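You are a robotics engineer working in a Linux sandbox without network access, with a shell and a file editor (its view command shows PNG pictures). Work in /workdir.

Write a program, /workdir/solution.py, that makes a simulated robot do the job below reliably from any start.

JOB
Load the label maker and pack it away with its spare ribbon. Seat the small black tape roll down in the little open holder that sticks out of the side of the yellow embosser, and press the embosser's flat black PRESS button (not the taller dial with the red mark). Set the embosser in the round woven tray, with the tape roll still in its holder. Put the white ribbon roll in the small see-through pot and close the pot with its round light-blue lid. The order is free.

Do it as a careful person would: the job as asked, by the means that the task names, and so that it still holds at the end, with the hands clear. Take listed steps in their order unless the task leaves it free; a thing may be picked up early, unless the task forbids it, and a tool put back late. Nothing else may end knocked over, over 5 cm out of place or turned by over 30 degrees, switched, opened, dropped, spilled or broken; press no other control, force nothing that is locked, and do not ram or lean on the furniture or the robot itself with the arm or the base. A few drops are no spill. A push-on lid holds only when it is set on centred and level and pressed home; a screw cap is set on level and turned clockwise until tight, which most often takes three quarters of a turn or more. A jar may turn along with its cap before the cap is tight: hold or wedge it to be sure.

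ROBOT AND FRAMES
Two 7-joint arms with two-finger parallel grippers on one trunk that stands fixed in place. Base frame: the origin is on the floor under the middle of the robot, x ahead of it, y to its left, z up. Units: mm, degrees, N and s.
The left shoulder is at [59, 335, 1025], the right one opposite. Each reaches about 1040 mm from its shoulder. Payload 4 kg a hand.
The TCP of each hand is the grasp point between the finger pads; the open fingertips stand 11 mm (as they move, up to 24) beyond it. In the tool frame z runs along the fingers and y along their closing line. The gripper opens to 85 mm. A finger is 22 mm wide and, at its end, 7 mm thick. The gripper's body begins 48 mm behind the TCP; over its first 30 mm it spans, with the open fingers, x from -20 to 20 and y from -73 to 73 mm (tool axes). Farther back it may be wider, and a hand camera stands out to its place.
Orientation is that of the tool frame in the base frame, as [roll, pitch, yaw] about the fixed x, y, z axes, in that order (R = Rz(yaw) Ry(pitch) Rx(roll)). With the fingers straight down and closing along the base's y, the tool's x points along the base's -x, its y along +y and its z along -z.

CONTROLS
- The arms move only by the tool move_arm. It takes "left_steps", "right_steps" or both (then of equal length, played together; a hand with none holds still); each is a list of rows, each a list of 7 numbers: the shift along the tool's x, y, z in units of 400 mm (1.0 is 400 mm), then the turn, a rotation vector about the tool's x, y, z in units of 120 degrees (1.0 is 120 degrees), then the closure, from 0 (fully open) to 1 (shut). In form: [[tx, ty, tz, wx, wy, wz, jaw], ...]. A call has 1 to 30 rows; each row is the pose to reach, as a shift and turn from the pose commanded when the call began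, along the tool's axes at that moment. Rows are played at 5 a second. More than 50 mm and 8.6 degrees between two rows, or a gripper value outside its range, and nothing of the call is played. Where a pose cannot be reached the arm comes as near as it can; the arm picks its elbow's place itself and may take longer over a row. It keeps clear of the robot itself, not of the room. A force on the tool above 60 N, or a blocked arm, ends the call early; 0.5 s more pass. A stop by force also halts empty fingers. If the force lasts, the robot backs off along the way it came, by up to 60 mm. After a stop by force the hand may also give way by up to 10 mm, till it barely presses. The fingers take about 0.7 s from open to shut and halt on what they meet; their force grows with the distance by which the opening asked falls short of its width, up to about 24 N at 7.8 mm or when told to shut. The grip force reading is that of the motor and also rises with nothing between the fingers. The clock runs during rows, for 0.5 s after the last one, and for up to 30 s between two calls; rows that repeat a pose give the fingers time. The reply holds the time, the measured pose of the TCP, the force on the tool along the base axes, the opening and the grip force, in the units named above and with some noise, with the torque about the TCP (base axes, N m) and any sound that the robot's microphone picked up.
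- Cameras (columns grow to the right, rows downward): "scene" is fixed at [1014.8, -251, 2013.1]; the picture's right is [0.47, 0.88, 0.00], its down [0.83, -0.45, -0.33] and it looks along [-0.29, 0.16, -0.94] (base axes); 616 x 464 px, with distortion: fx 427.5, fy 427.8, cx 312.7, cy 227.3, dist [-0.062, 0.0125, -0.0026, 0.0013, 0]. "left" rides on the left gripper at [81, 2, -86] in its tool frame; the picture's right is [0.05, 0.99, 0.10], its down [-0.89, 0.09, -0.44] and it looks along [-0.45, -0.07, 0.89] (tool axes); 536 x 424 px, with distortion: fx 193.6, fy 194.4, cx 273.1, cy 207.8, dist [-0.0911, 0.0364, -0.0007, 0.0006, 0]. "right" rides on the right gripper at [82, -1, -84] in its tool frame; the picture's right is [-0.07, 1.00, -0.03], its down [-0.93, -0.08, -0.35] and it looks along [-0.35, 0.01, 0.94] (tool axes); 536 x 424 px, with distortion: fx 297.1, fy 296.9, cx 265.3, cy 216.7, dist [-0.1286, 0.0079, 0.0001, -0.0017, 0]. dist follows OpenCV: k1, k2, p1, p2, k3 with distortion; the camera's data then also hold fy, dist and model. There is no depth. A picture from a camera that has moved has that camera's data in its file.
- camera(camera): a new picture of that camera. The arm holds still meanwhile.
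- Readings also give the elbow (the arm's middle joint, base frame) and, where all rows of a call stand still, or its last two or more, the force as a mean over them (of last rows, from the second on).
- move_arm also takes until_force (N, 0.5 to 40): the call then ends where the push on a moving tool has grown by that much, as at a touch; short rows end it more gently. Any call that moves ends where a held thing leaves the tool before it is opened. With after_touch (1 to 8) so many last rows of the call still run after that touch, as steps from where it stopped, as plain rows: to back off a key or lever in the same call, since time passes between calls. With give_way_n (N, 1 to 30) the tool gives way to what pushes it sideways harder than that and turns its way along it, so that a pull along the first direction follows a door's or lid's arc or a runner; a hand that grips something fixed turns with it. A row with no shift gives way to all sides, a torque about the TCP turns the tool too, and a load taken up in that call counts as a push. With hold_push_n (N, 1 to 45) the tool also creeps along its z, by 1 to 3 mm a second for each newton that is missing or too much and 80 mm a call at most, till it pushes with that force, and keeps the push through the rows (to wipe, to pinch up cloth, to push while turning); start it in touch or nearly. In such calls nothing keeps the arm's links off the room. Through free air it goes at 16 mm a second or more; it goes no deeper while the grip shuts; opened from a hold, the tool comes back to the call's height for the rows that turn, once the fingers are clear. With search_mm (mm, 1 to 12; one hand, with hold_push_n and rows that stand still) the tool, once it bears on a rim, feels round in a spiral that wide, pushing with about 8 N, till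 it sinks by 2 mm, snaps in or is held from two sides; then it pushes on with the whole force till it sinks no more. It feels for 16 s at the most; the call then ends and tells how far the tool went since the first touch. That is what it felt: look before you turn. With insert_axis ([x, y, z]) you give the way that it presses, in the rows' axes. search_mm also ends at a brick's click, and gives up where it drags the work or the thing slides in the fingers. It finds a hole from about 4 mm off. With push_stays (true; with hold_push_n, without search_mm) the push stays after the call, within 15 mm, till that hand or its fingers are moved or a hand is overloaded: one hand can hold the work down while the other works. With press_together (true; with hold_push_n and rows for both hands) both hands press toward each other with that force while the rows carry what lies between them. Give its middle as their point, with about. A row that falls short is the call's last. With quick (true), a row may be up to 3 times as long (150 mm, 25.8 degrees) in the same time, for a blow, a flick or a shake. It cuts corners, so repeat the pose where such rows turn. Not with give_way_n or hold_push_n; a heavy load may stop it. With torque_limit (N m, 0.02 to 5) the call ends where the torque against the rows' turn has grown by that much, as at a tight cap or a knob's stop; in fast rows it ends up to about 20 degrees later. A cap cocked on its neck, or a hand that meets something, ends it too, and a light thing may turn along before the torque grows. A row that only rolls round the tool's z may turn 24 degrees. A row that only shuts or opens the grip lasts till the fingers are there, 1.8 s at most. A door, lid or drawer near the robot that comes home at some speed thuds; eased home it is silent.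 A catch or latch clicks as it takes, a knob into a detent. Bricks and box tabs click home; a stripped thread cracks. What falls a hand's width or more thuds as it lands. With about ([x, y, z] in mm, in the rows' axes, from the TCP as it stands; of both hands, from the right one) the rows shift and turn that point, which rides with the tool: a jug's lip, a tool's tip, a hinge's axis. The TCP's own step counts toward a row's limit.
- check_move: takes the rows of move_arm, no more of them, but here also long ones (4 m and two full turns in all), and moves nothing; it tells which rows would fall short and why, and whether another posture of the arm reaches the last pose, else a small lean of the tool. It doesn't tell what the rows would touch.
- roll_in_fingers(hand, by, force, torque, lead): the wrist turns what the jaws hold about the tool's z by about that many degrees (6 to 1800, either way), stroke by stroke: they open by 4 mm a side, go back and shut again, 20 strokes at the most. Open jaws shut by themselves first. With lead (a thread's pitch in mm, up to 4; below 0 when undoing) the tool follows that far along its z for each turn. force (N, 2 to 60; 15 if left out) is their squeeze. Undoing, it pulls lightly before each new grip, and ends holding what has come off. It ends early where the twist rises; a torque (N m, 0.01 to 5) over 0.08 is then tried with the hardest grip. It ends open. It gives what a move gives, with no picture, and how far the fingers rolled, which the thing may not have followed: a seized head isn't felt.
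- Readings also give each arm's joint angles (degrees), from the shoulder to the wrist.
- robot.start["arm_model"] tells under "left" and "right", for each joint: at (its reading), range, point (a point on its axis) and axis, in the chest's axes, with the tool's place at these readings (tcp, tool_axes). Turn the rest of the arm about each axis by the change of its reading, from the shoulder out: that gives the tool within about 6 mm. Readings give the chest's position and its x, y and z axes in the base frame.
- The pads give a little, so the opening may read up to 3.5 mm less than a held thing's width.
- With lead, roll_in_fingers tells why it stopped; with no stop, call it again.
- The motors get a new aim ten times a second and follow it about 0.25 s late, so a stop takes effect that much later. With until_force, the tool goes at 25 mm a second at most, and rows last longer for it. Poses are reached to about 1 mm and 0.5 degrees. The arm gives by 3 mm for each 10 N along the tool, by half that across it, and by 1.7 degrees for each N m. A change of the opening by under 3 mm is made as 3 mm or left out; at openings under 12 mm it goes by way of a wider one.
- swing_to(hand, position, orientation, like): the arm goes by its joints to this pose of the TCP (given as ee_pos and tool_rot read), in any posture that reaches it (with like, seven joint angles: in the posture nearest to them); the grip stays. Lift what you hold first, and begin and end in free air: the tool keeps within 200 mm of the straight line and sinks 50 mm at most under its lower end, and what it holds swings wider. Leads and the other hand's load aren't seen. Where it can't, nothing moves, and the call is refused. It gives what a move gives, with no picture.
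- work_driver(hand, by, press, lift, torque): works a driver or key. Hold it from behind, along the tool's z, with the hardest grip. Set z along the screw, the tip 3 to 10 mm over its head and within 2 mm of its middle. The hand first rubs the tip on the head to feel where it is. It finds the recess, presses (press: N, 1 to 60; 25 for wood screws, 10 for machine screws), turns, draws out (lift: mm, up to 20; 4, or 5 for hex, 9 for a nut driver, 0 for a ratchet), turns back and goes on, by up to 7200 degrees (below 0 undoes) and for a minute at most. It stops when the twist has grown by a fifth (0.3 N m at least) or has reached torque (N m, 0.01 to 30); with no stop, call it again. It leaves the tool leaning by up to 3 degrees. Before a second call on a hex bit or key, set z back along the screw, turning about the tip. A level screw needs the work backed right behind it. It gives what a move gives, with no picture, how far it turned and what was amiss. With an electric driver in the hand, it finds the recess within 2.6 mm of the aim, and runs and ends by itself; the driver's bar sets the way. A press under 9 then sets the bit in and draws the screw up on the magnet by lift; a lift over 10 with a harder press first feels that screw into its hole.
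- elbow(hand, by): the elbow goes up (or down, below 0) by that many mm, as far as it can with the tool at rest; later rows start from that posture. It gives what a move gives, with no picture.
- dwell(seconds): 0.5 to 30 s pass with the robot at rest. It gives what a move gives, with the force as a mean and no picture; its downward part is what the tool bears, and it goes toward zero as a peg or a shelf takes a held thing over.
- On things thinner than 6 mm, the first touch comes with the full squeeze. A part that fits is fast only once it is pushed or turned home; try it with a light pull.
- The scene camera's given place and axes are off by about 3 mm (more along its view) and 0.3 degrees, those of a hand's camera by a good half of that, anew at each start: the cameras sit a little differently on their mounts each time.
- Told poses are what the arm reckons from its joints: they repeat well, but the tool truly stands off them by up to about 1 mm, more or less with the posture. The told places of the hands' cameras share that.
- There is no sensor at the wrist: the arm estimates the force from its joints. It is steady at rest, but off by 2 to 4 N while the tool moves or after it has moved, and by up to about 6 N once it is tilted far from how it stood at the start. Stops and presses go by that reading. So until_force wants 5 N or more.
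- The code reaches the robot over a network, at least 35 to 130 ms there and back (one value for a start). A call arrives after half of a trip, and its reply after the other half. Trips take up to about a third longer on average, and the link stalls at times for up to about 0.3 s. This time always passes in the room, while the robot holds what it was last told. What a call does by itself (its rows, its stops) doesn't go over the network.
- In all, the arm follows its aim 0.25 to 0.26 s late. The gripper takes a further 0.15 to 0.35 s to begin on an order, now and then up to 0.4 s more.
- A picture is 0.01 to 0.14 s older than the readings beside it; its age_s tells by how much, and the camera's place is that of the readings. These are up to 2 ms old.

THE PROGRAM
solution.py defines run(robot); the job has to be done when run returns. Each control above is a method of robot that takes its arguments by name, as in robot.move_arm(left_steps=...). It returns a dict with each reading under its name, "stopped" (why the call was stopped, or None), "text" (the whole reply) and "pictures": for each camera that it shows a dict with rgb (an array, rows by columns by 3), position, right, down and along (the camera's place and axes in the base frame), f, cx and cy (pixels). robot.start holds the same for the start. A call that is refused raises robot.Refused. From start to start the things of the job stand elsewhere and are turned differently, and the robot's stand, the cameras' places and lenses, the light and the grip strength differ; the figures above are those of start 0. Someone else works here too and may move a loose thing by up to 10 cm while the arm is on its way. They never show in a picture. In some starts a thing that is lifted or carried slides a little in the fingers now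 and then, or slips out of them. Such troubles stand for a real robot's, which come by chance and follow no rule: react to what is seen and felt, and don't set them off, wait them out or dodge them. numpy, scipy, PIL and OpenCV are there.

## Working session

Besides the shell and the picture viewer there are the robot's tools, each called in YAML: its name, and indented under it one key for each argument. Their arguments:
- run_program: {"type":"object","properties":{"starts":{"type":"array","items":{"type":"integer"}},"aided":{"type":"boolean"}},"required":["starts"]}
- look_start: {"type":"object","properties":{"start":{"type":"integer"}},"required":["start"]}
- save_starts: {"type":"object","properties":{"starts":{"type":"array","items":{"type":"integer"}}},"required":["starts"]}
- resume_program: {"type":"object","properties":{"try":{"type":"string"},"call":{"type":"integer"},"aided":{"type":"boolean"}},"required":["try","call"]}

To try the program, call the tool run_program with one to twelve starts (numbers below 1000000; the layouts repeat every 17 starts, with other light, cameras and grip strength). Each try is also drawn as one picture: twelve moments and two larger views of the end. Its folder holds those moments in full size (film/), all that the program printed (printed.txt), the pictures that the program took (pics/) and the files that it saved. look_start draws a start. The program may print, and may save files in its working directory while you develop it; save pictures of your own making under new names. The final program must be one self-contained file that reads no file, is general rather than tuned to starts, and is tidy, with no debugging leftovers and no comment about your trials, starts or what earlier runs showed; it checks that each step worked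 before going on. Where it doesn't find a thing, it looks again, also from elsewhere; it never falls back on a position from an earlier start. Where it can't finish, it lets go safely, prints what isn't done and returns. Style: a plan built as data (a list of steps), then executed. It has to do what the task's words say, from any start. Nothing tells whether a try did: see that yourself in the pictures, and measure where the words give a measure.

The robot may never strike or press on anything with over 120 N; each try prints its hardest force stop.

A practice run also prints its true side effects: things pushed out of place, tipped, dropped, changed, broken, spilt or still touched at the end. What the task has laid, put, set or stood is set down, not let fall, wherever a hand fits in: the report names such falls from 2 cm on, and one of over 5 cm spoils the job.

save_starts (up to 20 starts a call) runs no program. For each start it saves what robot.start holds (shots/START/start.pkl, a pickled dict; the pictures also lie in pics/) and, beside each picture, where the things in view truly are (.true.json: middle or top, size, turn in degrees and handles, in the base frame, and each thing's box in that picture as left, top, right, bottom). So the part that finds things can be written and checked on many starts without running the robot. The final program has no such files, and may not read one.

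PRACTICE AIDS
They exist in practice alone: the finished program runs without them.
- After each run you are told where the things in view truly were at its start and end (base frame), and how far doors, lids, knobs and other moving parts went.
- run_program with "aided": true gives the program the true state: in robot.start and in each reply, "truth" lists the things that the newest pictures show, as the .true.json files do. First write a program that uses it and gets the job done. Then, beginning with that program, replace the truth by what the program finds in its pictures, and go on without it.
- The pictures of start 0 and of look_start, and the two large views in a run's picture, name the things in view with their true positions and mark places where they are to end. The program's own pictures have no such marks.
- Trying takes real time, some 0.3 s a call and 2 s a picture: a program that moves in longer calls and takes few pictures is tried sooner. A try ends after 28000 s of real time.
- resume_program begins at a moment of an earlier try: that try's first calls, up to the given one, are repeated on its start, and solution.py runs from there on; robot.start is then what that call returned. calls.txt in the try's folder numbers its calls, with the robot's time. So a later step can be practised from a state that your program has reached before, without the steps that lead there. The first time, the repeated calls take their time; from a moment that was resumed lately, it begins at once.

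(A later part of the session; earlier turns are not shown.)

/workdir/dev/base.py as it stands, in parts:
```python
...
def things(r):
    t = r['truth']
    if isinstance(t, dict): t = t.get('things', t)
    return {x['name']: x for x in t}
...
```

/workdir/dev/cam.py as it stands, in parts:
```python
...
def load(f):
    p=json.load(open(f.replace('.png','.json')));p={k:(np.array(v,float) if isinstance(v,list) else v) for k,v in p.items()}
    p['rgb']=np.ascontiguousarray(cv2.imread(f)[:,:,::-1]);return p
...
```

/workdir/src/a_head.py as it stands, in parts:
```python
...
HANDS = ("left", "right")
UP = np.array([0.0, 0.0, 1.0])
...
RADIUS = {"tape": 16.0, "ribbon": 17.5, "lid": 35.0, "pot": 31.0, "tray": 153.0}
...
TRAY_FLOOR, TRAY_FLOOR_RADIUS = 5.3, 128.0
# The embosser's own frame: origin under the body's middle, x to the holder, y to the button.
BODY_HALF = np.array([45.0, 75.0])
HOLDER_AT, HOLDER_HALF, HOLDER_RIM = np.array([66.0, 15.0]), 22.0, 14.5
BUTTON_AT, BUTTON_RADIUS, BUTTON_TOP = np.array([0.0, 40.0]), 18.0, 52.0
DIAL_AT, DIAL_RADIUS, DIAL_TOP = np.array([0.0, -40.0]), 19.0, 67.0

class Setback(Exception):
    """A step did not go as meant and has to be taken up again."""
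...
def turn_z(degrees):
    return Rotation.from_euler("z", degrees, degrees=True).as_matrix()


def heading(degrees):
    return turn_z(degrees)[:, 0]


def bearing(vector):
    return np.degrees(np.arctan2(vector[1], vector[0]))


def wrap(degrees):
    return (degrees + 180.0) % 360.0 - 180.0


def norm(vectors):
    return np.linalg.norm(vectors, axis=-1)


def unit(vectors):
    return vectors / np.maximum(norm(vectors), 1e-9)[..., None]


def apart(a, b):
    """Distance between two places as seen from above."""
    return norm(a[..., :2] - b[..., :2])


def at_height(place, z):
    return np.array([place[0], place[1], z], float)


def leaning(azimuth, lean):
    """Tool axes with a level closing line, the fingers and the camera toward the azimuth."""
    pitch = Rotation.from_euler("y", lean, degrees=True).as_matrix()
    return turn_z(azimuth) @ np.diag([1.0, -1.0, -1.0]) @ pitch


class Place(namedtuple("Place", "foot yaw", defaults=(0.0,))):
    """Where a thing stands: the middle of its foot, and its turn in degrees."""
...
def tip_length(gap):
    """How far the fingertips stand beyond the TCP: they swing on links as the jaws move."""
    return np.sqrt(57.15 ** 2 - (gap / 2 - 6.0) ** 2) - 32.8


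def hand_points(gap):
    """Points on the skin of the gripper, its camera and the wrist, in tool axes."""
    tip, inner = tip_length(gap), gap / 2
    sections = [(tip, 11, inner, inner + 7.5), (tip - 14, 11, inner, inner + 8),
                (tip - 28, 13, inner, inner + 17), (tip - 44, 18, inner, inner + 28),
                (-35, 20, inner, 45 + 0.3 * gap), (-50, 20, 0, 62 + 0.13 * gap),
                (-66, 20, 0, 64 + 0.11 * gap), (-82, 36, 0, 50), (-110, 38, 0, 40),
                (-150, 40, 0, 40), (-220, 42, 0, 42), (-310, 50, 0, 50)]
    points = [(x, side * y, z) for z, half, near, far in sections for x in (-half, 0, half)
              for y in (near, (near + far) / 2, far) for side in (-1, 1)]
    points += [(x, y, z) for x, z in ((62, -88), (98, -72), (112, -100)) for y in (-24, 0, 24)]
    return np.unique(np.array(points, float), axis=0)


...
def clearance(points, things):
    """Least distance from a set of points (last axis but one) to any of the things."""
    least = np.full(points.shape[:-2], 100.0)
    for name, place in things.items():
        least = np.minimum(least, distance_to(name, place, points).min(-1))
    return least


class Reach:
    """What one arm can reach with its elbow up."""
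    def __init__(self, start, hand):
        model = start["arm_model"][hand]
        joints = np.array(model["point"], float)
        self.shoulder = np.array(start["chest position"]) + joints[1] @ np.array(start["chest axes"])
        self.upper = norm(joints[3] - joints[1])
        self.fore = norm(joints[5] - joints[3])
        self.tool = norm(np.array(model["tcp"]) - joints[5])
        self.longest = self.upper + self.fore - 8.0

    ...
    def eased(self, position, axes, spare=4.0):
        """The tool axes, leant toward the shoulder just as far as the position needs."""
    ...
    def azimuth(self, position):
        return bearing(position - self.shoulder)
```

View /workdir/dev/g.png

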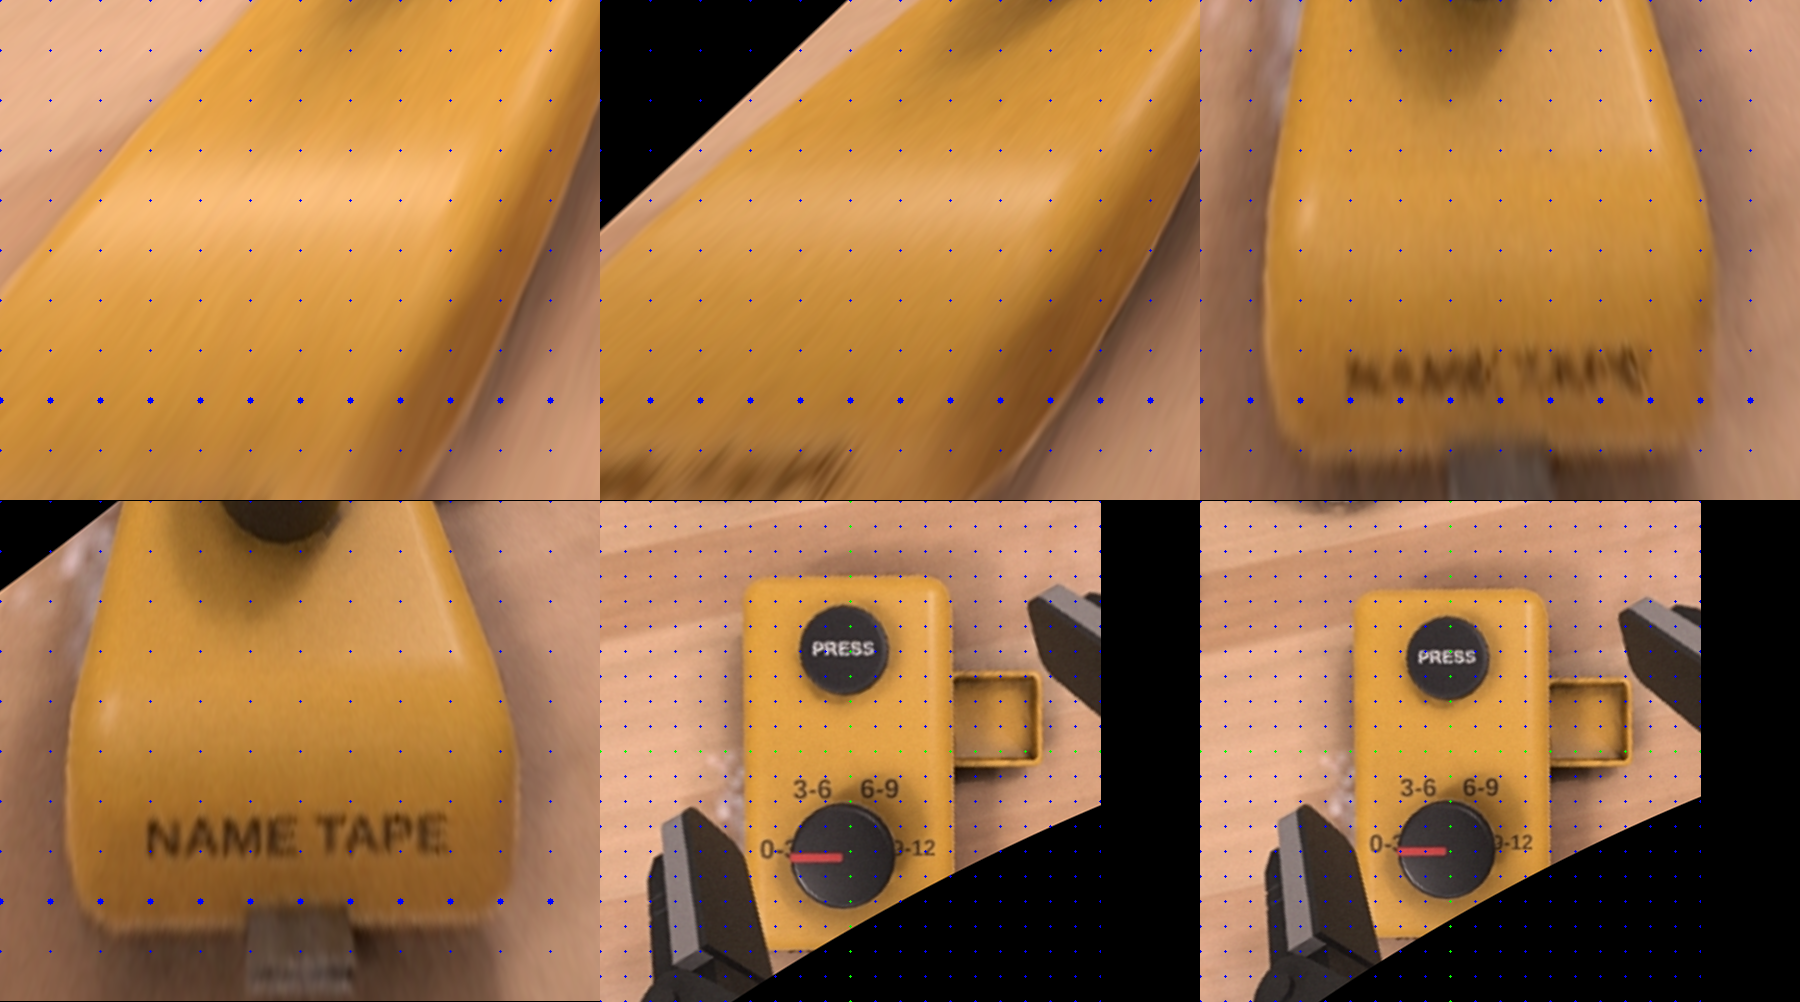

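```bash
cd /workdir && python3 - <<'E'
import re
s=open('src/a_head.py').read()
s=s.replace("[45.0, 75.0]","[45.0, 77.0]").replace("[66.0, 15.0]","[66.0, 17.0]").replace("[0.0, 40.0]","[0.0, 42.0]").replace("[0.0, -40.0]","[0.0, -38.0]")
open('src/a_head.py','w').write(s)
E
cat > src/c_rig.py <<'E'

# ---------------------------------------------------------------- moving

NEUTRAL = leaning(0, 25)
PARK = {"left": np.array([420.0, 410.0, 1110.0]), "right": np.array([420.0, -410.0, 1110.0])}
PARK_POSTURE = [0, 0, 0, 95, 0, 60, 0]
ROWS_PER_CALL = 30


class Rig:
    """The two arms, moved in base coordinates."""

    def __init__(self, robot):
        self.robot = robot
        self.reply = robot.start
        self.reach = {hand: Reach(robot.start, hand) for hand in HANDS}
        self.aim = {hand: self.pose(hand) for hand in HANDS}
        self.jaws = {hand: min(85.0, self.gap(hand)) for hand in HANDS}

    def pose(self, hand):
        axes = Rotation.from_euler("xyz", self.reply[hand + "_tool_rot"], degrees=True).as_matrix()
        return np.array(self.reply[hand + "_ee_pos"], float), axes

    def gap(self, hand):
        return float(self.reply[hand + "_finger_gap"])

    def force(self, hand):
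        return np.array(self.reply[hand + "_wrist_force"], float)

    def view(self, camera):
        return View(self.robot.camera(camera=camera)["pictures"][camera])

    def rest(self, seconds=0.5):
        self.reply = self.robot.dwell(seconds=seconds)

    def swing_home(self, hand):
        angles = Rotation.from_matrix(NEUTRAL).as_euler("xyz", degrees=True)
        self.reply = self.robot.swing_to(hand=hand, position=PARK[hand].tolist(),
                                         orientation=angles.tolist(), like=PARK_POSTURE)
        self.aim[hand] = self.pose(hand) if self.reply["stopped"] else (PARK[hand], NEUTRAL)

    def play(self, paths, **options):
        """Play a list of poses for each hand given; True if all were reached."""
        count = len(next(iter(paths.values())))
        for first in range(0, count, ROWS_PER_CALL):
            rows = {}
            for hand, path in paths.items():
                origin, frame = self.aim[hand]
                part = path[first:first + ROWS_PER_CALL]
                rows[hand + "_steps"] = [
                    np.r_[(position - origin) @ frame / 400,
                          Rotation.from_matrix(frame.T @ axes).as_rotvec(degrees=True) / 120,
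                          np.clip(1 - self.jaws[hand] / 85, 0, 1)].tolist() for position, axes in part]
                self.aim[hand] = part[-1]
            self.reply = self.robot.move_arm(**rows, **options)
            if self.reply["stopped"] or "out of reach" in self.reply["text"]:
                for hand in paths:
                    position, axes = self.pose(hand)
                    asked = self.aim[hand][1]
                    kept = Rotation.from_matrix(axes.T @ asked).magnitude() < np.radians(1.5)
                    self.aim[hand] = position, asked if kept else axes
                return False
        return True

    def route(self, hand, position, axes, count):
        """A straight way there, with the camera never turning through the wrist's far side."""
        origin, frame = self.aim[hand]
        first, last = (Rotation.from_matrix(NEUTRAL.T @ r).as_rotvec() for r in (frame, axes))
        path = []
        for share in np.arange(1, count) / count:
            point = origin + share * (position - origin)
            turned = NEUTRAL @ Rotation.from_rotvec(first + share * (last - first)).as_matrix()
            path.append((point, self.reach[hand].eased(point, turned, spare=-2.0)))
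        return path + [(position, axes)]

    def move_all(self, goals, step=35.0, hold=0, **options):
        """Move hands together to (position, axes), by about `step` mm a row."""
        count = max(1, *(int(np.ceil(norm(goal[0] - self.aim[hand][0]) / step)) for hand, goal in goals.items()))
        while True:
            paths = {hand: self.route(hand, *goal, count) for hand, goal in goals.items()}
            turns = [Rotation.from_matrix([axes for _, axes in [self.aim[hand]] + path])
                     for hand, path in paths.items()]
            widest = np.degrees(max((r[:-1].inv() * r[1:]).magnitude().max() for r in turns))
            if widest <= 7.5:
                return self.play({hand: path + path[-1:] * hold for hand, path in paths.items()}, **options)
            if count > 400:
                raise Setback("a pose lies out of reach")
            count = int(np.ceil(count * widest / 7.0))

    def move(self, hand, position, axes=None, **options):
        return self.move_all({hand: (position, self.aim[hand][1] if axes is None else axes)}, **options)

    def shift(self, hand, by, **options):
        return self.move(hand, self.aim[hand][0] + by, **options)

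    def set_jaws(self, hand, gap):
        self.jaws[hand] = gap
        self.play({hand: [self.aim[hand]] * 3})

E
cat > src/d_plan.py <<'E'

# ---------------------------------------------------------------- planning

CARRY_LIFT = 62.0
STAND_OFF = 8.0


def wall_holds(normal):
    """Poses in which shut fingers lay an edge flat on one wall of the embosser, in its own frame."""
    along = np.cross(UP, normal)
    wall = normal * (np.abs(normal[:2]) @ BODY_HALF)
    positions, frames, merits = [], [], []
    for swing in np.radians(np.arange(-70, 71, 10)):
        for lean in np.radians(np.arange(20, 66, 5)):
            z = -np.cos(lean) * UP - np.sin(lean) * (np.cos(swing) * normal + np.sin(swing) * along)
            if -z @ normal < 0.33:
                continue
            edge = unit(np.cross(normal, z))
            inward = np.cross(edge, z)
            for x, depth, half_edge in ((edge, 7.5, 11), (-edge, 7.5, 11), (inward, 11, 7.5)):
                height = max(25.0, HOLDER_RIM + 5 + half_edge * abs(edge[2]) + 2 * depth * max(inward[2], 0))
                if normal[0] < 0.5:
                    height = 26.0
                positions.append(wall + height * UP - depth * inward - tip_length(0) * z)
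                frames.append(np.column_stack([x, np.cross(z, x), z]))
                merits.append(half_edge - 11 - 2 * max(0, height - 28))
    return np.array(positions), np.array(frames), np.array(merits)


def seat_axes(reach, embosser):
    """The most upright tool axes that lower a roll into the holder, and how awkward they are."""
    point = embosser.point(HOLDER_AT, HOLDER_RIM)
    options = [(lean + 0.5 * abs(skew), leaning(embosser.yaw + 180 + skew, lean))
               for lean in range(6, 41, 2) for skew in (-12, -6, 0, 6, 12)]
    costs, frames = (np.array(column) for column in zip(*options))
    position = point - tip_length(30) * frames[:, :, 2]
    margin = np.minimum(reach.margin(position, frames) - 8, reach.margin(position + 50 * UP, frames))
    costs = costs + np.where(margin < 0, 40 - margin, 0)
    return frames[costs.argmin()], costs.min()


def plan_carry(reaches, things):
    """Choose two opposite walls, a hold on each, and a place in the tray that shows the holder to the arm."""
    source, tray = things["embosser"], things["tray"]
    others = {name: place for name, place in things.items() if name != "embosser"}
    skin = hand_points(0.0)
    behind_tip = skin[:, 2] < tip_length(0) - 20

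    def rate(reach, place, positions, frames, points, normal):
        turn = turn_z(place.yaw)
        position, axes = place.foot + positions @ turn.T, turn @ frames
        raised = position + CARRY_LIFT * UP + STAND_OFF * turn @ normal
        margin = np.minimum(reach.margin(position, axes), reach.margin(raised, axes))
        room = clearance(place.foot + (points + STAND_OFF * normal) @ turn.T, others)
        return np.minimum(0.5 * np.minimum(margin - 25, 0) + 5 * np.minimum(margin, 0),
                          np.minimum(room - 12, 0) + 5 * np.minimum(room - 2, 0))

    goals = []
    for yaw in source.yaw + np.arange(-100, 101, 10):
        for toward in (180, 140):
            middle = tray.foot + TRAY_FLOOR * UP + 20 * heading(toward)
            goal = Place(middle - turn_z(yaw) @ [6.0, 3.0, 0.0], yaw)
            awkward = min(seat_axes(reaches["right"], goal)[1], 45)
            goals.append((goal, 0.5 * awkward + 0.06 * abs(wrap(yaw - 180)) + 0.07 * abs(yaw - source.yaw)))

    best_score, best = -np.inf, None
    for quarter in (0, 90, 180, 270):
        if heading(source.yaw + quarter)[1] < 0.3:
            continue
        choices = {}
        for hand, normal in zip(HANDS, (heading(quarter), -heading(quarter))):
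            positions, frames, merits = wall_holds(normal)
            points = positions[:, None] + skin @ frames.transpose(0, 2, 1)
            own = clearance(points[:, behind_tip], {"embosser": Place(np.zeros(3))})
            merits = merits + 5 * np.minimum(own - 3, 0) + 2 * np.minimum((points @ normal).min(-1) - 16, 0)
            at_source = rate(reaches[hand], source, positions, frames, points, normal)
            keep = np.argsort(-(merits + at_source))[:60]
            choices[hand] = (positions[keep], frames[keep], points[keep], normal), merits[keep], at_source[keep]
        for goal, cost in goals:
            if heading(goal.yaw + quarter)[1] < 0.2:
                continue
            score, holds = -cost, {}
            for hand, (shape, merits, at_source) in choices.items():
                scores = merits + np.minimum(at_source, rate(reaches[hand], goal, *shape))
                score += scores.max()
                holds[hand] = shape[0][scores.argmax()], shape[1][scores.argmax()], shape[3]
            if score > best_score:
                best_score, best = score, (goal, holds)
    return (*best, best_score)

E
cat > dev/lib.py <<'E'
import glob,json,pickle,sys,time
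def source(parts='abcdef'):
    return '\n'.join(open(f).read().rstrip('\n')+'\n' for f in sorted(glob.glob('/workdir/src/*.py')) if f.split('/')[-1][0] in parts)
exec(compile(source(),'src','exec'))
NAMES={'embossing tape roll':'tape','ribbon roll':'ribbon','lid':'lid','weaning pot':'pot','seagrass tray':'tray','tape embosser':'embosser'}
def to_places(t):
    o={}
    for x in t:
        n=NAMES.get(x['name'])
        if n:
            p=Place(at_height(x['centre'],x['foot_top_z'][0]),x['yaw'])
            if n=='embosser': p=Place(p.point([-21.5,3]),p.yaw)
            o[n]=p
    return o
def truth(s):
    o={}
    for f in glob.glob('/workdir/shots/*/pics/000_*.true.json'):
        if int(f.split('/')[3])%17==s%17: o.update(to_places(json.load(open(f))['things']))
    return o
def start(s): return pickle.load(open(f'/workdir/shots/{s}/start.pkl','rb'))
E
cat > dev/t3.py <<'E'
from lib import *
for s in range(17):
    st=start(s);T=truth(s);R={h:Reach(st,h) for h in HANDS};t=time.time()
    goal,holds,sc=plan_carry(R,T);e=T['embosser']
    o=f"{s} {time.time()-t:.1f}s sc {sc:.0f} yaw {e.yaw:.0f}->{goal.yaw:.0f} seat {seat_axes(R['right'],goal)[1]:.0f}"
    for h,(p,A,n) in holds.items():
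        o+=f" | n{bearing(n):.0f} lean {np.degrees(np.arccos(-A[2,2])):.0f} out {np.degrees(np.arcsin(-A[:,2]@n)):.0f} {'A' if abs(A[:,0]@n)>.01 else 'B'} h {(p+24*A[:,2])[2]:.0f}"
        for pl in (e,goal):
            Z=turn_z(pl.yaw);P=pl.foot+Z@p
            o+=f" m {R[h].margin(P,Z@A):.0f}/{R[h].margin(P+62*UP,Z@A):.0f} c {clearance(P+8*Z@n+hand_points(0)@(Z@A).T,{k:v for k,v in T.items() if k!='embosser'}):.0f}"
    print(o)
print(vars(R['left']))
E
python3 dev/t3.py
```

```text
0 0.3s sc -40 yaw -105->-105 seat 6 | n180 lean 55 out 32 B h 23 m 50/58 c 100 m 17/6 c -1 | n-0 lean 30 out 23 B h 26 m 73/52 c 59 m 85/100 c 18
1 0.3s sc -61 yaw -5->5 seat 160 | n90 lean 35 out 26 B h 23 m 77/58 c 87 m 25/7 c 0 | n-90 lean 30 out 23 A h 22 m 61/66 c 7 m 25/30 c 8
2 0.3s sc -25 yaw -97->-87 seat 6 | n180 lean 35 out 26 B h 23 m 71/71 c 3 m 12/-6 c 2 | n-0 lean 25 out 21 B h 25 m 87/64 c 18 m 83/65 c 23
3 0.3s sc -31 yaw -82->-122 seat 6 | n180 lean 50 out 29 B h 23 m 21/27 c 43 m 37/23 c 2 | n-0 lean 35 out 22 B h 27 m 24/6 c 10 m 20/40 c 9
4 0.3s sc -26 yaw -89->-89 seat 6 | n180 lean 35 out 26 B h 23 m 69/51 c 11 m 24/6 c 2 | n-0 lean 30 out 23 B h 26 m 60/40 c 6 m 92/94 c 14
5 0.3s sc -14 yaw 100->100 seat 6 | n0 lean 35 out 22 B h 27 m 36/54 c 22 m 42/22 c 9 | n-180 lean 30 out 23 B h 23 m 47/26 c 25 m 97/78 c 16
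6 0.3s sc -20 yaw 88->88 seat 6 | n0 lean 35 out 22 B h 27 m 46/63 c 99 m 50/31 c 14 | n-180 lean 20 out 20 B h 24 m 28/7 c 6 m 71/50 c 20
7 0.3s sc -31 yaw 100->110 seat 6 | n0 lean 30 out 23 B h 26 m 70/58 c 77 m 34/14 c 11 | n-180 lean 30 out 23 B h 23 m 35/16 c 0 m 66/45 c 16
8 0.5s sc -62 yaw -28->2 seat 89 | n90 lean 40 out 24 B h 23 m 71/52 c 100 m 24/7 c -0 | n-90 lean 25 out 21 B h 23 m 55/74 c 10 m 71/53 c 9
9 0.3s sc -25 yaw -103->-93 seat 6 | n180 lean 45 out 27 B h 23 m 45/58 c 41 m 38/24 c 1 | n-0 lean 25 out 21 B h 25 m 83/62 c 13 m 90/71 c 23
10 0.3s sc -36 yaw -88->-118 seat 6 | n180 lean 50 out 29 B h 23 m 33/39 c 42 m 11/-1 c 1 | n-0 lean 35 out 22 B h 27 m 54/35 c 91 m 24/43 c 9
11 0.3s sc -40 yaw -95->-125 seat 6 | n180 lean 60 out 26 B h 24 m 8/0 c 10 m 10/2 c 2 | n-0 lean 30 out 23 B h 26 m 60/41 c 6 m 47/65 c 11
12 0.3s sc -68 yaw -174->-174 seat 6 | n-90 lean 45 out 27 A h 22 m 20/35 c 21 m 4/-11 c -5 | n90 lean 35 out 26 B h 23 m 33/15 c 22 m 39/20 c 2
13 0.3s sc -12 yaw 97->117 seat 6 | n0 lean 30 out 29 B h 24 m 93/94 c 44 m 34/15 c 9 | n-180 lean 30 out 23 B h 23 m 65/82 c 40 m 51/31 c 16
14 0.3s sc -17 yaw 94->94 seat 6 | n0 lean 35 out 22 B h 27 m 28/46 c 97 m 53/34 c 12 | n-180 lean 20 out 20 B h 24 m 46/25 c 6 m 61/38 c 21
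15 0.3s sc -37 yaw -86->-116 seat 6 | n180 lean 50 out 29 B h 23 m 17/26 c 36 m 18/4 c 0 | n-0 lean 35 out 22 B h 27 m 56/37 c 12 m 28/46 c 9
16 0.3s sc -31 yaw -85->-95 seat 6 | n180 lean 35 out 26 B h 23 m 54/35 c 100 m 30/11 c 2 | n-0 lean 40 out 24 B h 28 m 26/9 c 82 m 52/65 c 6
{'shoulder': array([  64.2,  326.7, 1024.9]), 'upper': np.float64(420.85637692685617), 'fore': np.float64(314.42159595040545), 'tool': np.float64(309.50027463638867), 'longest': np.float64(727.2779728772616)}
```

```bash
cd /workdir && python3 - <<'E'
s=open('src/a_head.py').read()
a=s.index("    sections = [");b=s.index("    points = [(x, side")
s=s[:a]+'''    sections = [(tip, 11, inner, inner + 7.5), (tip - 14, 11, inner, inner + 8),
                (tip - 30, 13, inner, inner + 18), (tip - 44, 19, inner + 6, inner + 21),
                (tip - 48, 13, inner + 20, inner + 38), (-48, 20, 0, 22 + 0.2 * gap),
                (-48, 12, 30, 53 + 0.27 * gap), (-66, 12, 30, 63 + 0.13 * gap), (-80, 34, 0, 42),
                (-110, 36, 0, 36), (-150, 36, 0, 36), (-220, 40, 0, 40), (-310, 48, 0, 48)]
'''+s[b:]
s=s.replace('''np.array(start["chest position"]) + joints[1] @ np.array(start["chest axes"])''','''start["chest position"] + at_height(joints[0], joints[1, 2]) @ start["chest axes"]''')
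open('src/a_head.py','w').write(s)
s=open('src/d_plan.py').read()
s=s.replace("for toward in (180, 140):","for toward in (140, 180, 225, 270):")
s=s.replace('''    skin = hand_points(0.0)
''','''    lift = TURN_LIFT if in_tray(things) else CARRY_LIFT
    skin = hand_points(0.0)
''').replace("position + CARRY_LIFT * UP + STAND_OFF * turn @ normal","position + lift * UP")
s=s.replace("CARRY_LIFT = 62.0","CARRY_LIFT, TURN_LIFT = 62.0, 12.0")
s=s.replace('''def plan_carry(''','''def in_tray(things):
    return apart(things["embosser"].foot, things["tray"].foot) < TRAY_FLOOR_RADIUS - BODY_HALF[0]


def plan_carry(''')
s=s.replace("0.5 * awkward + 0.06 * abs(wrap(yaw - 180)) + 0.07 * abs(yaw - source.yaw)","0.5 * awkward + 0.5 * max(0, abs(wrap(yaw - 180)) - 90) + 0.05 * abs(yaw - source.yaw)")
s=s.replace("(goal, holds)","(goal, holds, lift)")
open('src/d_plan.py','w').write(s)
E
cat > dev/t3.py <<'E'
from lib import *
for s in range(17):
  st=start(s);T=truth(s);R={h:Reach(st,h) for h in HANDS}
  for it in range(3):
    t=time.time()
    goal,holds,lift,sc=plan_carry(R,T);e=T['embosser']
    o=f"{s} {time.time()-t:.1f}s sc {sc:.0f} yaw {e.yaw:.0f}->{goal.yaw:.0f} @{bearing(goal.point([6,3])-T['tray'].foot):.0f} seat {seat_axes(R['right'],goal)[1]:.0f}"
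    for h,(p,A,n) in holds.items():
        o+=f" | n{bearing(n):.0f} lean {np.degrees(np.arccos(-A[2,2])):.0f} out {np.degrees(np.arcsin(-A[:,2]@n)):.0f} {'A' if abs(A[:,0]@n)>.01 else 'B'} h {(p+24*A[:,2])[2]:.0f}"
        for pl in (e,goal):
            Z=turn_z(pl.yaw);P=pl.foot+Z@p
            o+=f" m {R[h].margin(P,Z@A):.0f}/{R[h].margin(P+lift*UP,Z@A):.0f} c {clearance(P+8*Z@n+hand_points(0)@(Z@A).T,{k:v for k,v in T.items() if k!='embosser'}):.0f}"
    print(o);T['embosser']=goal
    if seat_axes(R['right'],goal)[1]<40: break
E
python3 dev/t3.py
```

```text
0 0.6s sc -23 yaw -105->-115 @140 seat 6 | n180 lean 55 out 24 B h 24 m 24/32 c 100 m 13/2 c 1 | n-0 lean 30 out 23 B h 26 m 74/54 c 60 m 69/85 c 23
1 0.6s sc -89 yaw -5->15 @180 seat 151 | n90 lean 35 out 22 B h 24 m 61/77 c 87 m 27/9 c 1 | n-90 lean 30 out 23 A h 22 m 61/65 c 6 m 20/8 c 3
1 0.6s sc -79 yaw 15->15 @180 seat 151 | n90 lean 30 out 23 B h 23 m 6/3 c 4 m 6/3 c 4 | n-90 lean 30 out 23 B h 23 m 29/26 c 4 m 29/26 c 4
1 0.6s sc -79 yaw 15->15 @180 seat 151 | n90 lean 30 out 23 B h 23 m 6/3 c 4 m 6/3 c 4 | n-90 lean 30 out 23 B h 23 m 29/26 c 4 m 29/26 c 4
2 0.6s sc -10 yaw -97->-97 @180 seat 6 | n180 lean 40 out 24 B h 23 m 41/56 c 6 m 28/11 c 11 | n-0 lean 25 out 21 B h 25 m 85/62 c 24 m 97/80 c 23
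3 0.6s sc -18 yaw -82->-102 @180 seat 18 | n180 lean 35 out 22 B h 24 m 50/67 c 65 m 42/24 c 14 | n-0 lean 40 out 24 B h 28 m 46/29 c 10 m 25/40 c 16
4 0.6s sc -17 yaw -89->-99 @180 seat 6 | n180 lean 40 out 24 B h 23 m 37/53 c 12 m 45/28 c 11 | n-0 lean 25 out 21 B h 25 m 21/1 c 4 m 97/88 c 22
5 0.6s sc -6 yaw 100->100 @140 seat 6 | n0 lean 35 out 22 B h 27 m 35/53 c 27 m 47/27 c 12 | n-180 lean 35 out 22 B h 24 m 64/66 c 28 m 84/99 c 18
6 0.6s sc -16 yaw 88->98 @140 seat 6 | n0 lean 35 out 22 B h 27 m 45/62 c 100 m 60/44 c 12 | n-180 lean 25 out 21 B h 23 m 79/56 c 2 m 84/63 c 25
7 0.6s sc -37 yaw 100->100 @140 seat 6 | n0 lean 35 out 22 B h 27 m 43/61 c 72 m 58/38 c 12 | n-180 lean 30 out 23 B h 23 m 35/16 c -2 m 98/77 c 21
8 1.0s sc -48 yaw -28->-88 @180 seat 6 | n180 lean 45 out 38 B h 22 m 64/75 c 19 m -1/3 c 1 | n-0 lean 60 out 26 B h 30 m 10/0 c 6 m 34/45 c 1
9 0.5s sc -10 yaw -103->-93 @180 seat 6 | n180 lean 45 out 27 B h 23 m 46/59 c 43 m 34/19 c 5 | n-0 lean 25 out 21 B h 25 m 81/60 c 17 m 87/67 c 24
10 0.6s sc -21 yaw -88->-118 @-135 seat 8 | n180 lean 55 out 24 B h 24 m 17/14 c 27 m 38/26 c 4 | n-0 lean 35 out 22 B h 27 m 53/35 c 93 m 27/45 c 9
11 0.6s sc -35 yaw -95->-105 @180 seat 20 | n180 lean 50 out 23 B h 24 m 5/17 c 12 m 24/11 c 5 | n-0 lean 30 out 23 B h 26 m 64/44 c 5 m 79/95 c 18
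12 0.6s sc -57 yaw -174->-174 @-135 seat 6 | n-90 lean 50 out 36 A h 21 m 20/33 c 10 m 12/-0 c -2 | n90 lean 35 out 22 B h 24 m 55/36 c 31 m 52/33 c 1
13 0.6s sc -6 yaw 97->117 @180 seat 6 | n0 lean 35 out 35 B h 24 m 93/78 c 32 m 41/23 c 10 | n-180 lean 30 out 23 B h 23 m 65/82 c 37 m 53/33 c 20
14 0.6s sc -12 yaw 94->94 @140 seat 6 | n0 lean 35 out 22 B h 27 m 28/45 c 98 m 58/44 c 13 | n-180 lean 20 out 20 B h 24 m 44/23 c 6 m 55/33 c 31
15 0.6s sc -20 yaw -86->-106 @180 seat 17 | n180 lean 45 out 27 B h 23 m 26/39 c 42 m 30/14 c 5 | n-0 lean 35 out 22 B h 27 m 56/37 c 22 m 43/60 c 17
16 0.6s sc -14 yaw -85->-105 @180 seat 6 | n180 lean 40 out 24 B h 23 m 51/66 c 87 m 41/24 c 11 | n-0 lean 45 out 27 B h 29 m 46/30 c 80 m 29/38 c 11
```

```bash
cd /workdir && cat > dev/aid.py <<'E'

NAMES={'embossing tape roll':'tape','ribbon roll':'ribbon','lid':'lid','weaning pot':'pot','seagrass tray':'tray','tape embosser':'embosser'}
RAW={}
def to_places(t):
    o={}
    for x in t:
        n=NAMES.get(x['name'])
        if n:
            RAW[n]=x
            p=Place(at_height(x['centre'],x['foot_top_z'][0]),x['yaw'])
            if n=='embosser': p=Place(p.point([-21.5,3]),p.yaw)
            o[n]=p
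    return o
def show(rig,tag,hands=HANDS):
    r=rig.reply
    print(tag,'t',r['time_s'],*[f"| {h[0]} d{np.round(rig.pose(h)[0]-rig.aim[h][0],1)} F{r[h+'_wrist_force']} g{r[h+'_finger_gap']}" for h in hands],(r['stopped'] or '')[:90],[l for l in r['text'].split('\n') if not l.startswith(('left_','right_','time','chest','stopped')) and 'joints allow' not in l])
def tru(rig,T,n=None,cam='scene'):
    RAW.pop(n,None)
    T.update(to_places(rig.robot.camera(camera=cam)['truth']))
    if n: print('   TRUE',n,{k:RAW.get(n,{}).get(k) for k in ('centre','yaw','tilt','foot_top_z')})
E
cat > dev/x1.py <<'E'
def run(robot):
    rig=Rig(robot);T=to_places(robot.start['truth'])
    for h in HANDS: rig.swing_home(h)
    tru(rig,T,'embosser')
    goal,holds,lift,sc=plan_carry(rig.reach,T);src=T['embosser']
    def poses(place,off=0,up=0):
        Z=turn_z(place.yaw)
        return {h:(place.foot+Z@(p+off*n)+up*UP,Z@A) for h,(p,A,n) in holds.items()}
    for h in HANDS: rig.jaws[h]=0
    hi={h:(p,rig.reach[h].eased(p,A)) for h,(p,A) in poses(src,20,75).items()}
    rig.move_all(hi);show(rig,'hi')
    for h in HANDS: tru(rig,T,'embosser',h)
    rig.move_all(poses(src,STAND_OFF,40));show(rig,'mid')
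    rig.move_all(poses(src,STAND_OFF,0),step=5,until_force=8);show(rig,'low')
    for off in (2,0,-2,-4,-6,-8):
        rig.move_all(poses(src,off,0),step=2,hold=2);show(rig,f'off {off}')
        n=turn_z(src.yaw)@holds['left'][2]
        f=(rig.force('left')-rig.force('right'))@n/2
        if f>16: break
    tru(rig,T,'embosser')
    rig.move_all(poses(src,off,lift),step=8,hold=2);show(rig,'lift');tru(rig,T,'embosser')
    N=int(max(apart(src.foot,goal.foot)/14,abs(goal.yaw-src.yaw)/2.5))+1
    way=[poses(Place(src.foot+(goal.foot-src.foot)*s*[1,1,0],src.yaw+(goal.yaw-src.yaw)*s),off,lift) for s in np.arange(1,N+1)/N]
    for k in range(0,N,8):
        rig.play({h:[w[h] for w in way[k:k+8]] for h in HANDS});show(rig,'way')
    tru(rig,T,'embosser')
    for h in HANDS: tru(rig,T,None,h)
    rig.move_all(poses(goal,off,10),step=8);show(rig,'near')
    rig.move_all(poses(goal,off,-2),step=3,hold=2);show(rig,'down')
    rig.move_all(poses(goal,STAND_OFF,-2),step=3);show(rig,'rel')
    rig.move_all(poses(goal,STAND_OFF,lift),step=15);show(rig,'up');tru(rig,T,'embosser');print(goal,T['embosser'])
    rig.move_all({h:(PARK[h],NEUTRAL) for h in HANDS});show(rig,'park')
E
cat src/a_head.py src/c_rig.py src/d_plan.py dev/aid.py dev/x1.py > solution.py
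```

```text
(no output)
```

run_program:
  starts: [5,0]
  aided: true

```text
start 5: the program ran to its end; ended at 51 s after 29 calls; force stops 0; side effects: none; picture: runs/005_start5/film.png
truly, at the start (base frame, mm): embossing tape roll middle [643.0, 202.0, 912.0], turned 101.0 degrees; tape embosser tape bay top [729.0, 125.0, 915.0], turned 100.0 degrees; tape embosser press button middle [717.0, 55.0, 954.0], slid to -0.0 (shut 0.0, open 3.0); tape embosser middle [757.0, 84.0, 928.0], turned 100.0 degrees; seagrass tray middle [731.0, -263.0, 930.0], turned -120.0 degrees; ribbon roll middle [619.0, 110.0, 916.0], turned 141.0 degrees; weaning pot middle [737.0, 233.0, 929.0], turned -17.0 degrees; lid middle [644.0, 377.0, 911.0], turned -127.0 degrees
truly, at the end (base frame, mm): embossing tape roll middle [643.0, 202.0, 912.0], turned 101.0 degrees; tape embosser tape bay top [693.0, -193.0, 921.0], turned 99.0 degrees; tape embosser press button middle [679.0, -263.0, 960.0], slid to -0.0 (shut 0.0, open 3.0); tape embosser middle [720.0, -234.0, 934.0], turned 99.0 degrees; seagrass tray middle [731.0, -261.0, 930.0], turned -120.0 degrees; ribbon roll middle [619.0, 110.0, 916.0], turned 141.0 degrees; weaning pot middle [737.0, 233.0, 929.0], turned -17.0 degrees; lid middle [644.0, 377.0, 911.0], turned -127.0 degrees; stain brush middle [733.0, 439.0, 923.0], turned -23.0 degrees; tape embosser size wheel middle [758.0, -250.0, 968.0], turned to 0.0 degrees (shut 0.0, open 180.0); stained shirt middle [713.0, 633.0, 918.0], turned -86.0 degrees
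truly, parts that move: tape embosser press button slides from 0 (shut) to 3 (open) mm: -0 at the start, -0 to -0 on the way, -0 at the end; tape embosser size wheel turns from 0 (shut) to 180 (open) degrees: 0 at the start, 0 to 0 on the way, 0 at the end
 TRUE embosser {'centre': [757.0, 84.0, 928.0], 'yaw': 100.0, 'tilt': 0, 'foot_top_z': [906.0, 951.0]}
mid t 19.6 | l d[-0.2 -0.5  0.1] F[-2.5, 0.5, 2.3] g0.0 | r d[ 0.1 -0.  -0.5] F[1.0, 1.8, 2.1] g0.0  []
low t 21.8 | l d[-0.1 -0.2 -0.5] F[-0.8, -0.5, 2.1] g0.0 | r d[0.4 0.5 0.2] F[0.9, 2.2, 2.3] g0.0  []
off 2 t 23.5 | l d[0.3 0.1 0.1] F[-1.2, 0.0, 0.7] g0.0 | r d[0.  0.3 0.1] F[-1.8, 1.7, 3.8] g0.0  []
off 0 t 24.9 | l d[0.4 1.2 0.3] F[0.2, 1.9, 0.4] g0.0 | r d[0.5 0.1 0.5] F[1.5, -0.3, 4.3] g0.0  []
off -2 t 26.1 | l d[-0.1  3.2  0.3] F[0.2, 3.7, 0.2] g0.0 | r d[ 0.7 -1.9  0.5] F[1.8, -2.7, 4.0] g0.0  []
off -4 t 27.3 | l d[-0.3  5.1  0.3] F[-1.2, 5.4, 0.5] g0.0 | r d[ 1.1 -3.8  0.5] F[1.8, -4.0, 4.2] g0.0  []
off -6 t 28.7 | l d[-0.1  6.8  0.4] F[-3.8, 8.9, 0.8] g0.0 | r d[ 1.9 -6.   0.5] F[0.9, -5.7, 2.8] g0.0  []
off -8 t 29.9 | l d[-0.5  8.7  0.4] F[-3.8, 11.0, 1.0] g0.0 | r d[ 2.4 -8.1  0.5] F[1.4, -7.0, 2.8] g0.0  []
   TRUE embosser {'centre': [758.0, 84.0, 928.0], 'yaw': 100.0, 'tilt': 0, 'foot_top_z': [906.0, 951.0]}
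lift t 32.5 | l d[ 0.4  8.  -2.8] F[-1.8, 10.3, -0.4] g0.0 | r d[ 2.8 -8.9 -4. ] F[1.2, -9.0, -0.9] g0.0  []
   TRUE embosser {'centre': [758.0, 84.0, 987.0], 'yaw': 100.0, 'tilt': 1, 'foot_top_z': [962.0, 1011.0]}
way t 34.9 | l d[ 0.7  7.7 -2.9] F[-2.2, 11.2, -1.2] g0.0 | r d[ 1.7 -9.5 -2.9] F[2.2, -9.4, -0.1] g0.0  []
way t 37.0 | l d[ 0.4  7.9 -4.1] F[-3.0, 10.6, 1.6] g0.0 | r d[ 1.4 -9.3 -2.4] F[2.0, -9.4, -1.3] g0.0  []
way t 39.0 | l d[ 1.   7.1 -3.7] F[-3.5, 10.2, -0.4] g0.0 | r d[  1.4 -10.   -1.3] F[2.6, -9.3, 1.0] g0.0  []
   TRUE embosser {'centre': [720.0, -236.0, 986.0], 'yaw': 99.0, 'tilt': 2, 'foot_top_z': [959.0, 1013.0]}
near t 41.0 | l d[ 1.2  7.1 -4.1] F[-3.8, 10.5, -0.8] g0.0 | r d[  1.4 -10.1  -1.7] F[2.8, -10.4, 0.2] g0.0  []
down t 42.8 | l d[1.1 6.9 3.1] F[-4.7, 10.1, 5.9] g0.0 | r d[  2.  -10.4   4.1] F[1.9, -12.9, 6.9] g0.0  []
rel t 44.6 | l d[-0.5 -0.4  0.4] F[-1.7, 0.4, -0.8] g0.0 | r d[-0.3 -0.1  0.1] F[-0.8, 0.5, 0.8] g0.0  []
up t 46.2 | l d[ 0.3  0.5 -0.6] F[-1.6, 0.0, 0.7] g0.0 | r d[ 0.1 -0.2  0.8] F[1.7, -0.7, 1.9] g0.0  []
   TRUE embosser {'centre': [720.0, -234.0, 934.0], 'yaw': 99.0, 'tilt': 0, 'foot_top_z': [912.0, 957.0]}
Place(foot=array([ 719.67542346, -255.53214979,  911.3       ]), yaw=np.float64(100.0)) Place(foot=array([ 720.40027598, -255.70460272,  912.        ]), yaw=99.0)
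park t 50.9 | l d[-0.7  0.3  0.2] F[-0.4, -1.0, 1.2] g0.0 | r d[-0.8  0.1  0.2] F[-0.7, 0.6, 0.8] g0.0  []

start 0: the program ran to its end; ended at 56 s after 30 calls; force stops 0; side effects: none; picture: runs/005_start0/film.png
truly, at the start (base frame, mm): embossing tape roll middle [639.0, -203.0, 910.0], turned 17.0 degrees; tape embosser tape bay top [825.0, -166.0, 913.0], turned -105.0 degrees; tape embosser press button middle [866.0, -108.0, 953.0], slid to -0.0 (shut 0.0, open 3.0); tape embosser middle [817.0, -118.0, 927.0], turned -105.0 degrees; seagrass tray middle [725.0, -442.0, 928.0], turned -8.0 degrees; ribbon roll middle [641.0, -70.0, 914.0], turned 81.0 degrees; weaning pot middle [815.0, 263.0, 928.0], turned 95.0 degrees; lid middle [689.0, 242.0, 909.0], turned -123.0 degrees; stain brush middle [722.0, 342.0, 921.0], turned 13.0 degrees; tape embosser size wheel middle [788.0, -88.0, 960.0], turned to 0.0 degrees (shut 0.0, open 180.0)
truly, at the end (base frame, mm): embossing tape roll middle [639.0, -203.0, 910.0], turned 17.0 degrees; tape embosser tape bay top [697.0, -489.0, 919.0], turned -115.0 degrees; tape embosser press button middle [748.0, -439.0, 959.0], slid to -0.0 (shut 0.0, open 3.0); tape embosser middle [698.0, -440.0, 933.0], turned -115.0 degrees; seagrass tray middle [725.0, -442.0, 928.0], turned -8.0 degrees; ribbon roll middle [641.0, -70.0, 914.0], turned 81.0 degrees; weaning pot middle [815.0, 263.0, 928.0], turned 95.0 degrees; tape embosser size wheel middle [675.0, -406.0, 966.0], turned to 0.0 degrees (shut 0.0, open 180.0); stain brush middle [722.0, 342.0, 921.0], turned 13.0 degrees; lid middle [689.0, 242.0, 909.0], turned -123.0 degrees; stained shirt middle [738.0, 490.0, 917.0],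 turned -92.0 degrees
truly, parts that move: tape embosser press button slides from 0 (shut) to 3 (open) mm: -0 at the start, -0 to -0 on the way, -0 at the end; tape embosser size wheel turns from 0 (shut) to 180 (open) degrees: 0 at the start, 0 to 0 on the way, 0 at the end
.1 -0.1  0.2] F[-0.1, 1.3, -2.5] g0.0 | r d[-0.1  0.4  0.2] F[2.0, -0.8, -0.7] g0.0  []
low t 23.1 | l d[ 0.1 -0.4 -0.3] F[0.0, 2.2, -1.7] g0.0 | r d[-0.4  0.  -0.5] F[0.9, -1.0, 0.6] g0.0  []
off 2 t 24.8 | l d[ 0.3  0.2 -0.1] F[-0.9, 2.8, -0.9] g0.0 | r d[-0.  -0.4  0.2] F[1.2, -2.0, 0.0] g0.0  []
off 0 t 26.0 | l d[-0.2  0.3  0. ] F[-0.8, 2.6, -1.3] g0.0 | r d[ 0.4 -0.6  0.3] F[0.8, -1.8, 0.2] g0.0  []
off -2 t 27.4 | l d[1.2 2.1 0. ] F[-0.6, 6.0, -1.1] g0.0 | r d[-0.2 -2.1  0.4] F[0.1, -4.3, 0.4] g0.0  []
off -4 t 28.8 | l d[1.6 4.1 0. ] F[0.8, 6.8, -1.5] g0.0 | r d[-0.4 -4.   0.4] F[-2.5, -6.6, 0.9] g0.0  []
off -6 t 30.1 | l d[2.6 5.9 0. ] F[0.4, 8.8, -1.4] g0.0 | r d[-0.5 -5.9  0.6] F[-1.9, -7.7, 1.1] g0.0  []
off -8 t 31.5 | l d[3.6 8.  0. ] F[0.4, 10.0, -1.3] g0.0 | r d[-0.5 -7.8  0.2] F[-2.5, -9.8, 1.2] g0.0  []
   TRUE embosser {'centre': [818.0, -118.0, 927.0], 'yaw': -105.0, 'tilt': 0, 'foot_top_z': [904.0, 949.0]}
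lift t 34.3 | l d[ 3.5  8.8 -3.1] F[1.4, 9.0, -4.6] g0.0 | r d[-0.2 -6.8 -2.9] F[-0.2, -6.9, -2.1] g0.0  []
   TRUE embosser {'centre': [818.0, -117.0, 986.0], 'yaw': -104.0, 'tilt': 0, 'foot_top_z': [963.0, 1009.0]}
way t 36.6 | l d[ 4.4  8.5 -3.2] F[2.0, 10.3, -4.0] g0.0 | r d[-0.9 -6.9 -2.7] F[-0.8, -7.3, -1.5] g0.0  []
way t 38.9 | l d[ 5.5  7.8 -3.6] F[3.5, 8.1, -4.7] g0.0 | r d[-1.5 -6.9 -2.7] F[-1.1, -6.2, -2.3] g0.0  []
way t 41.1 | l d[ 5.7  7.4 -4. ] F[4.3, 9.6, -3.8] g0.0 | r d[-2.3 -6.9 -2.3] F[-0.1, -8.2, -1.0] g0.0  []
way t 42.0 | l d[ 5.8  7.4 -4.5] F[3.8, 9.8, -3.4] g0.0 | r d[-2.4 -6.7 -2.1] F[-2.0, -9.4, -2.4] g0.0  []
   TRUE embosser {'centre': [698.0, -440.0, 985.0], 'yaw': -116.0, 'tilt': 2, 'foot_top_z': [959.0, 1011.0]}
near t 44.3 | l d[ 5.9  7.7 -4.3] F[1.9, 8.4, -2.4] g0.0 | r d[-1.9 -6.6 -1.6] F[-2.8, -5.8, -3.7] g0.0  []
down t 46.1 | l d[5.6 7.4 5.7] F[2.7, 8.7, 3.1] g0.0 | r d[-1.5 -7.   3.1] F[-2.3, -6.6, 3.0] g0.0  []
rel t 47.9 | l d[-3.5 -4.8  6.7] F[-1.8, -1.5, 2.8] g0.0 | r d[ 0.  -0.5 -0.3] F[0.6, 0.8, -0.5] g0.0  []
up t 49.5 | l d[-0.4  0.4 -0.4] F[-0.1, 2.3, -1.4] g0.0 | r d[-0.1 -0.4  0.1] F[1.6, 1.3, -1.7] g0.0  []
   TRUE embosser {'centre': [698.0, -440.0, 933.0], 'yaw': -115.0, 'tilt': 0, 'foot_top_z': [910.0, 955.0]}
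Place(foot=array([ 709.49589735, -422.4385463 ,  909.3       ]), yaw=np.float64(-115.0)) Place(foot=array([ 709.80521599, -421.78223736,  910.        ]), yaw=-115.0)
park t 56.0 | l d[ 0.8 -0.3  0. ] F[0.1, 0.0, -0.6] g0.0 | r d[ 0.4 -0.3 -0.2] F[-0.9, 0.4, -1.2] g0.0  []
```

```bash
cd /workdir && cat > dev/x2.py <<'E'
def grip_offset(name,axes,low,back=None):
    lean=np.arccos(-axes[2,2])
    if back is None: back=np.clip(2/np.tan(max(lean,.01)),4,11)
    fwd=unit(axes[:,0]*[1,1,0])
    return low*UP-back*fwd+11*axes[:,0]-tip_length(2*RADIUS[name]-1)*axes[:,2]
def run(robot):
    rig=Rig(robot);T=to_places(robot.start['truth'])
    for h in HANDS: rig.swing_home(h)
    tru(rig,T,'embosser');z0=T['tray'].foot[2];h='left';R=rig.reach[h]
    def travel(p,A):
        a=rig.aim[h][0];top=at_height(a,max(a[2],z0+135));rig.move(h,top,R.eased(top,rig.aim[h][1]))
        top=at_height(p,z0+135);rig.move(h,top,R.eased(top,A));rig.move(h,p,R.eased(p,A))
    def pick(n,A,low,back=None):
        rig.jaws[h]=min(85,2*RADIUS[n]+14)
        off=grip_offset(n,A,low,back)
        for i in range(2):
            travel(T[n].foot+off+45*UP,A) if i==0 else rig.move(h,T[n].foot+off+45*UP,A)
            tru(rig,T,n,h)
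        rig.move(h,T[n].foot+off,A,step=5,until_force=7,hold=1);show(rig,'at '+n,[h])
        rig.set_jaws(h,0);show(rig,'shut',[h]);tru(rig,T,n,h)
        rig.shift(h,40*UP,step=12);show(rig,'lifted',[h]);tru(rig,T,n,h)
        return (rig.pose(h)[0]-T[n].foot)@A
    e=T['embosser']
    A=leaning(R.azimuth(T['tape'].foot),8);o=pick('tape',A,4)
    A=leaning(e.yaw+180,8);p=e.point(HOLDER_AT,0)+A@o
    travel(p+60*UP,A);tru(rig,T,'tape',h)
    rig.move(h,p+24*UP,step=8);rig.move(h,p+13*UP,step=2,until_force=5,hold=2);show(rig,'seat',[h]);tru(rig,T,'tape',h);print(RAW['embosser'])
    rig.set_jaws(h,40);tru(rig,T,'tape',h);rig.shift(h,50*UP,step=15);tru(rig,T,'tape',h)
    rig.jaws[h]=0;A=leaning(R.azimuth(e.foot),8);p=e.point(BUTTON_AT,BUTTON_TOP)+A@[8,0,-24]
    travel(p+12*UP,A);show(rig,'pre',[h])
    for d in (0,-2,-4,-6,-8,-10,-13):
        rig.move(h,p+d*UP,step=3,hold=2);show(rig,f'press {d}',[h]);print([x.get('now') for x in rig.reply['truth'] if 'button' in x['name']])
    rig.move(h,p+20*UP);show(rig,'rel',[h])
    A=leaning(R.azimuth(T['ribbon'].foot),12);o=pick('ribbon',A,10,10)
    A=leaning(R.azimuth(T['pot'].foot),12)
    travel(T['pot'].foot+A@o+65*UP,A);tru(rig,T,'pot',h);p=T['pot'].foot+A@o;rig.move(h,p+58*UP)
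    rig.move(h,p+2*UP,step=2.5,until_force=5);show(rig,'in pot',[h]);print(rig.aim[h][0]-p);tru(rig,T,'ribbon',h);print(RAW['pot'])
    rig.shift(h,3*UP);rig.set_jaws(h,38);show(rig,'open',[h]);rig.shift(h,50*UP,step=8);show(rig,'up',[h]);tru(rig,T,'ribbon',h);print(RAW['pot'])
    A=leaning(R.azimuth(T['lid'].foot),8);o=pick('lid',A,2)
    A=leaning(R.azimuth(T['pot'].foot),8)
    travel(T['pot'].foot+A@o+65*UP,A);tru(rig,T,'pot',h);p=T['pot'].foot+A@o;rig.move(h,p+56*UP)
    rig.move(h,p+30*UP,step=2,until_force=5);show(rig,'on pot',[h]);print(rig.aim[h][0]-p);tru(rig,T,'lid',h)
    for i in range(6):
        rig.shift(h,-2*UP,hold=2);show(rig,'push',[h]);print(rig.pose(h)[0]-p);to_places(rig.reply['truth']);print(RAW['lid'])
    rig.shift(h,12*UP);rig.set_jaws(h,80);rig.shift(h,40*UP);tru(rig,T,'lid',h)
    rig.shift(h,-40*UP);rig.set_jaws(h,0);rig.shift(h,8*UP);tru(rig,T,'lid',h);print(RAW['pot']);rig.shift(h,-8*UP);rig.set_jaws(h,80);rig.shift(h,40*UP);tru(rig,T,'lid',h)
    travel(PARK[h],NEUTRAL)
E
cat src/a_head.py src/c_rig.py src/d_plan.py dev/aid.py dev/x2.py > solution.py; echo "    print(' '*2500)" >> solution.py
```

```text
(no output)
```

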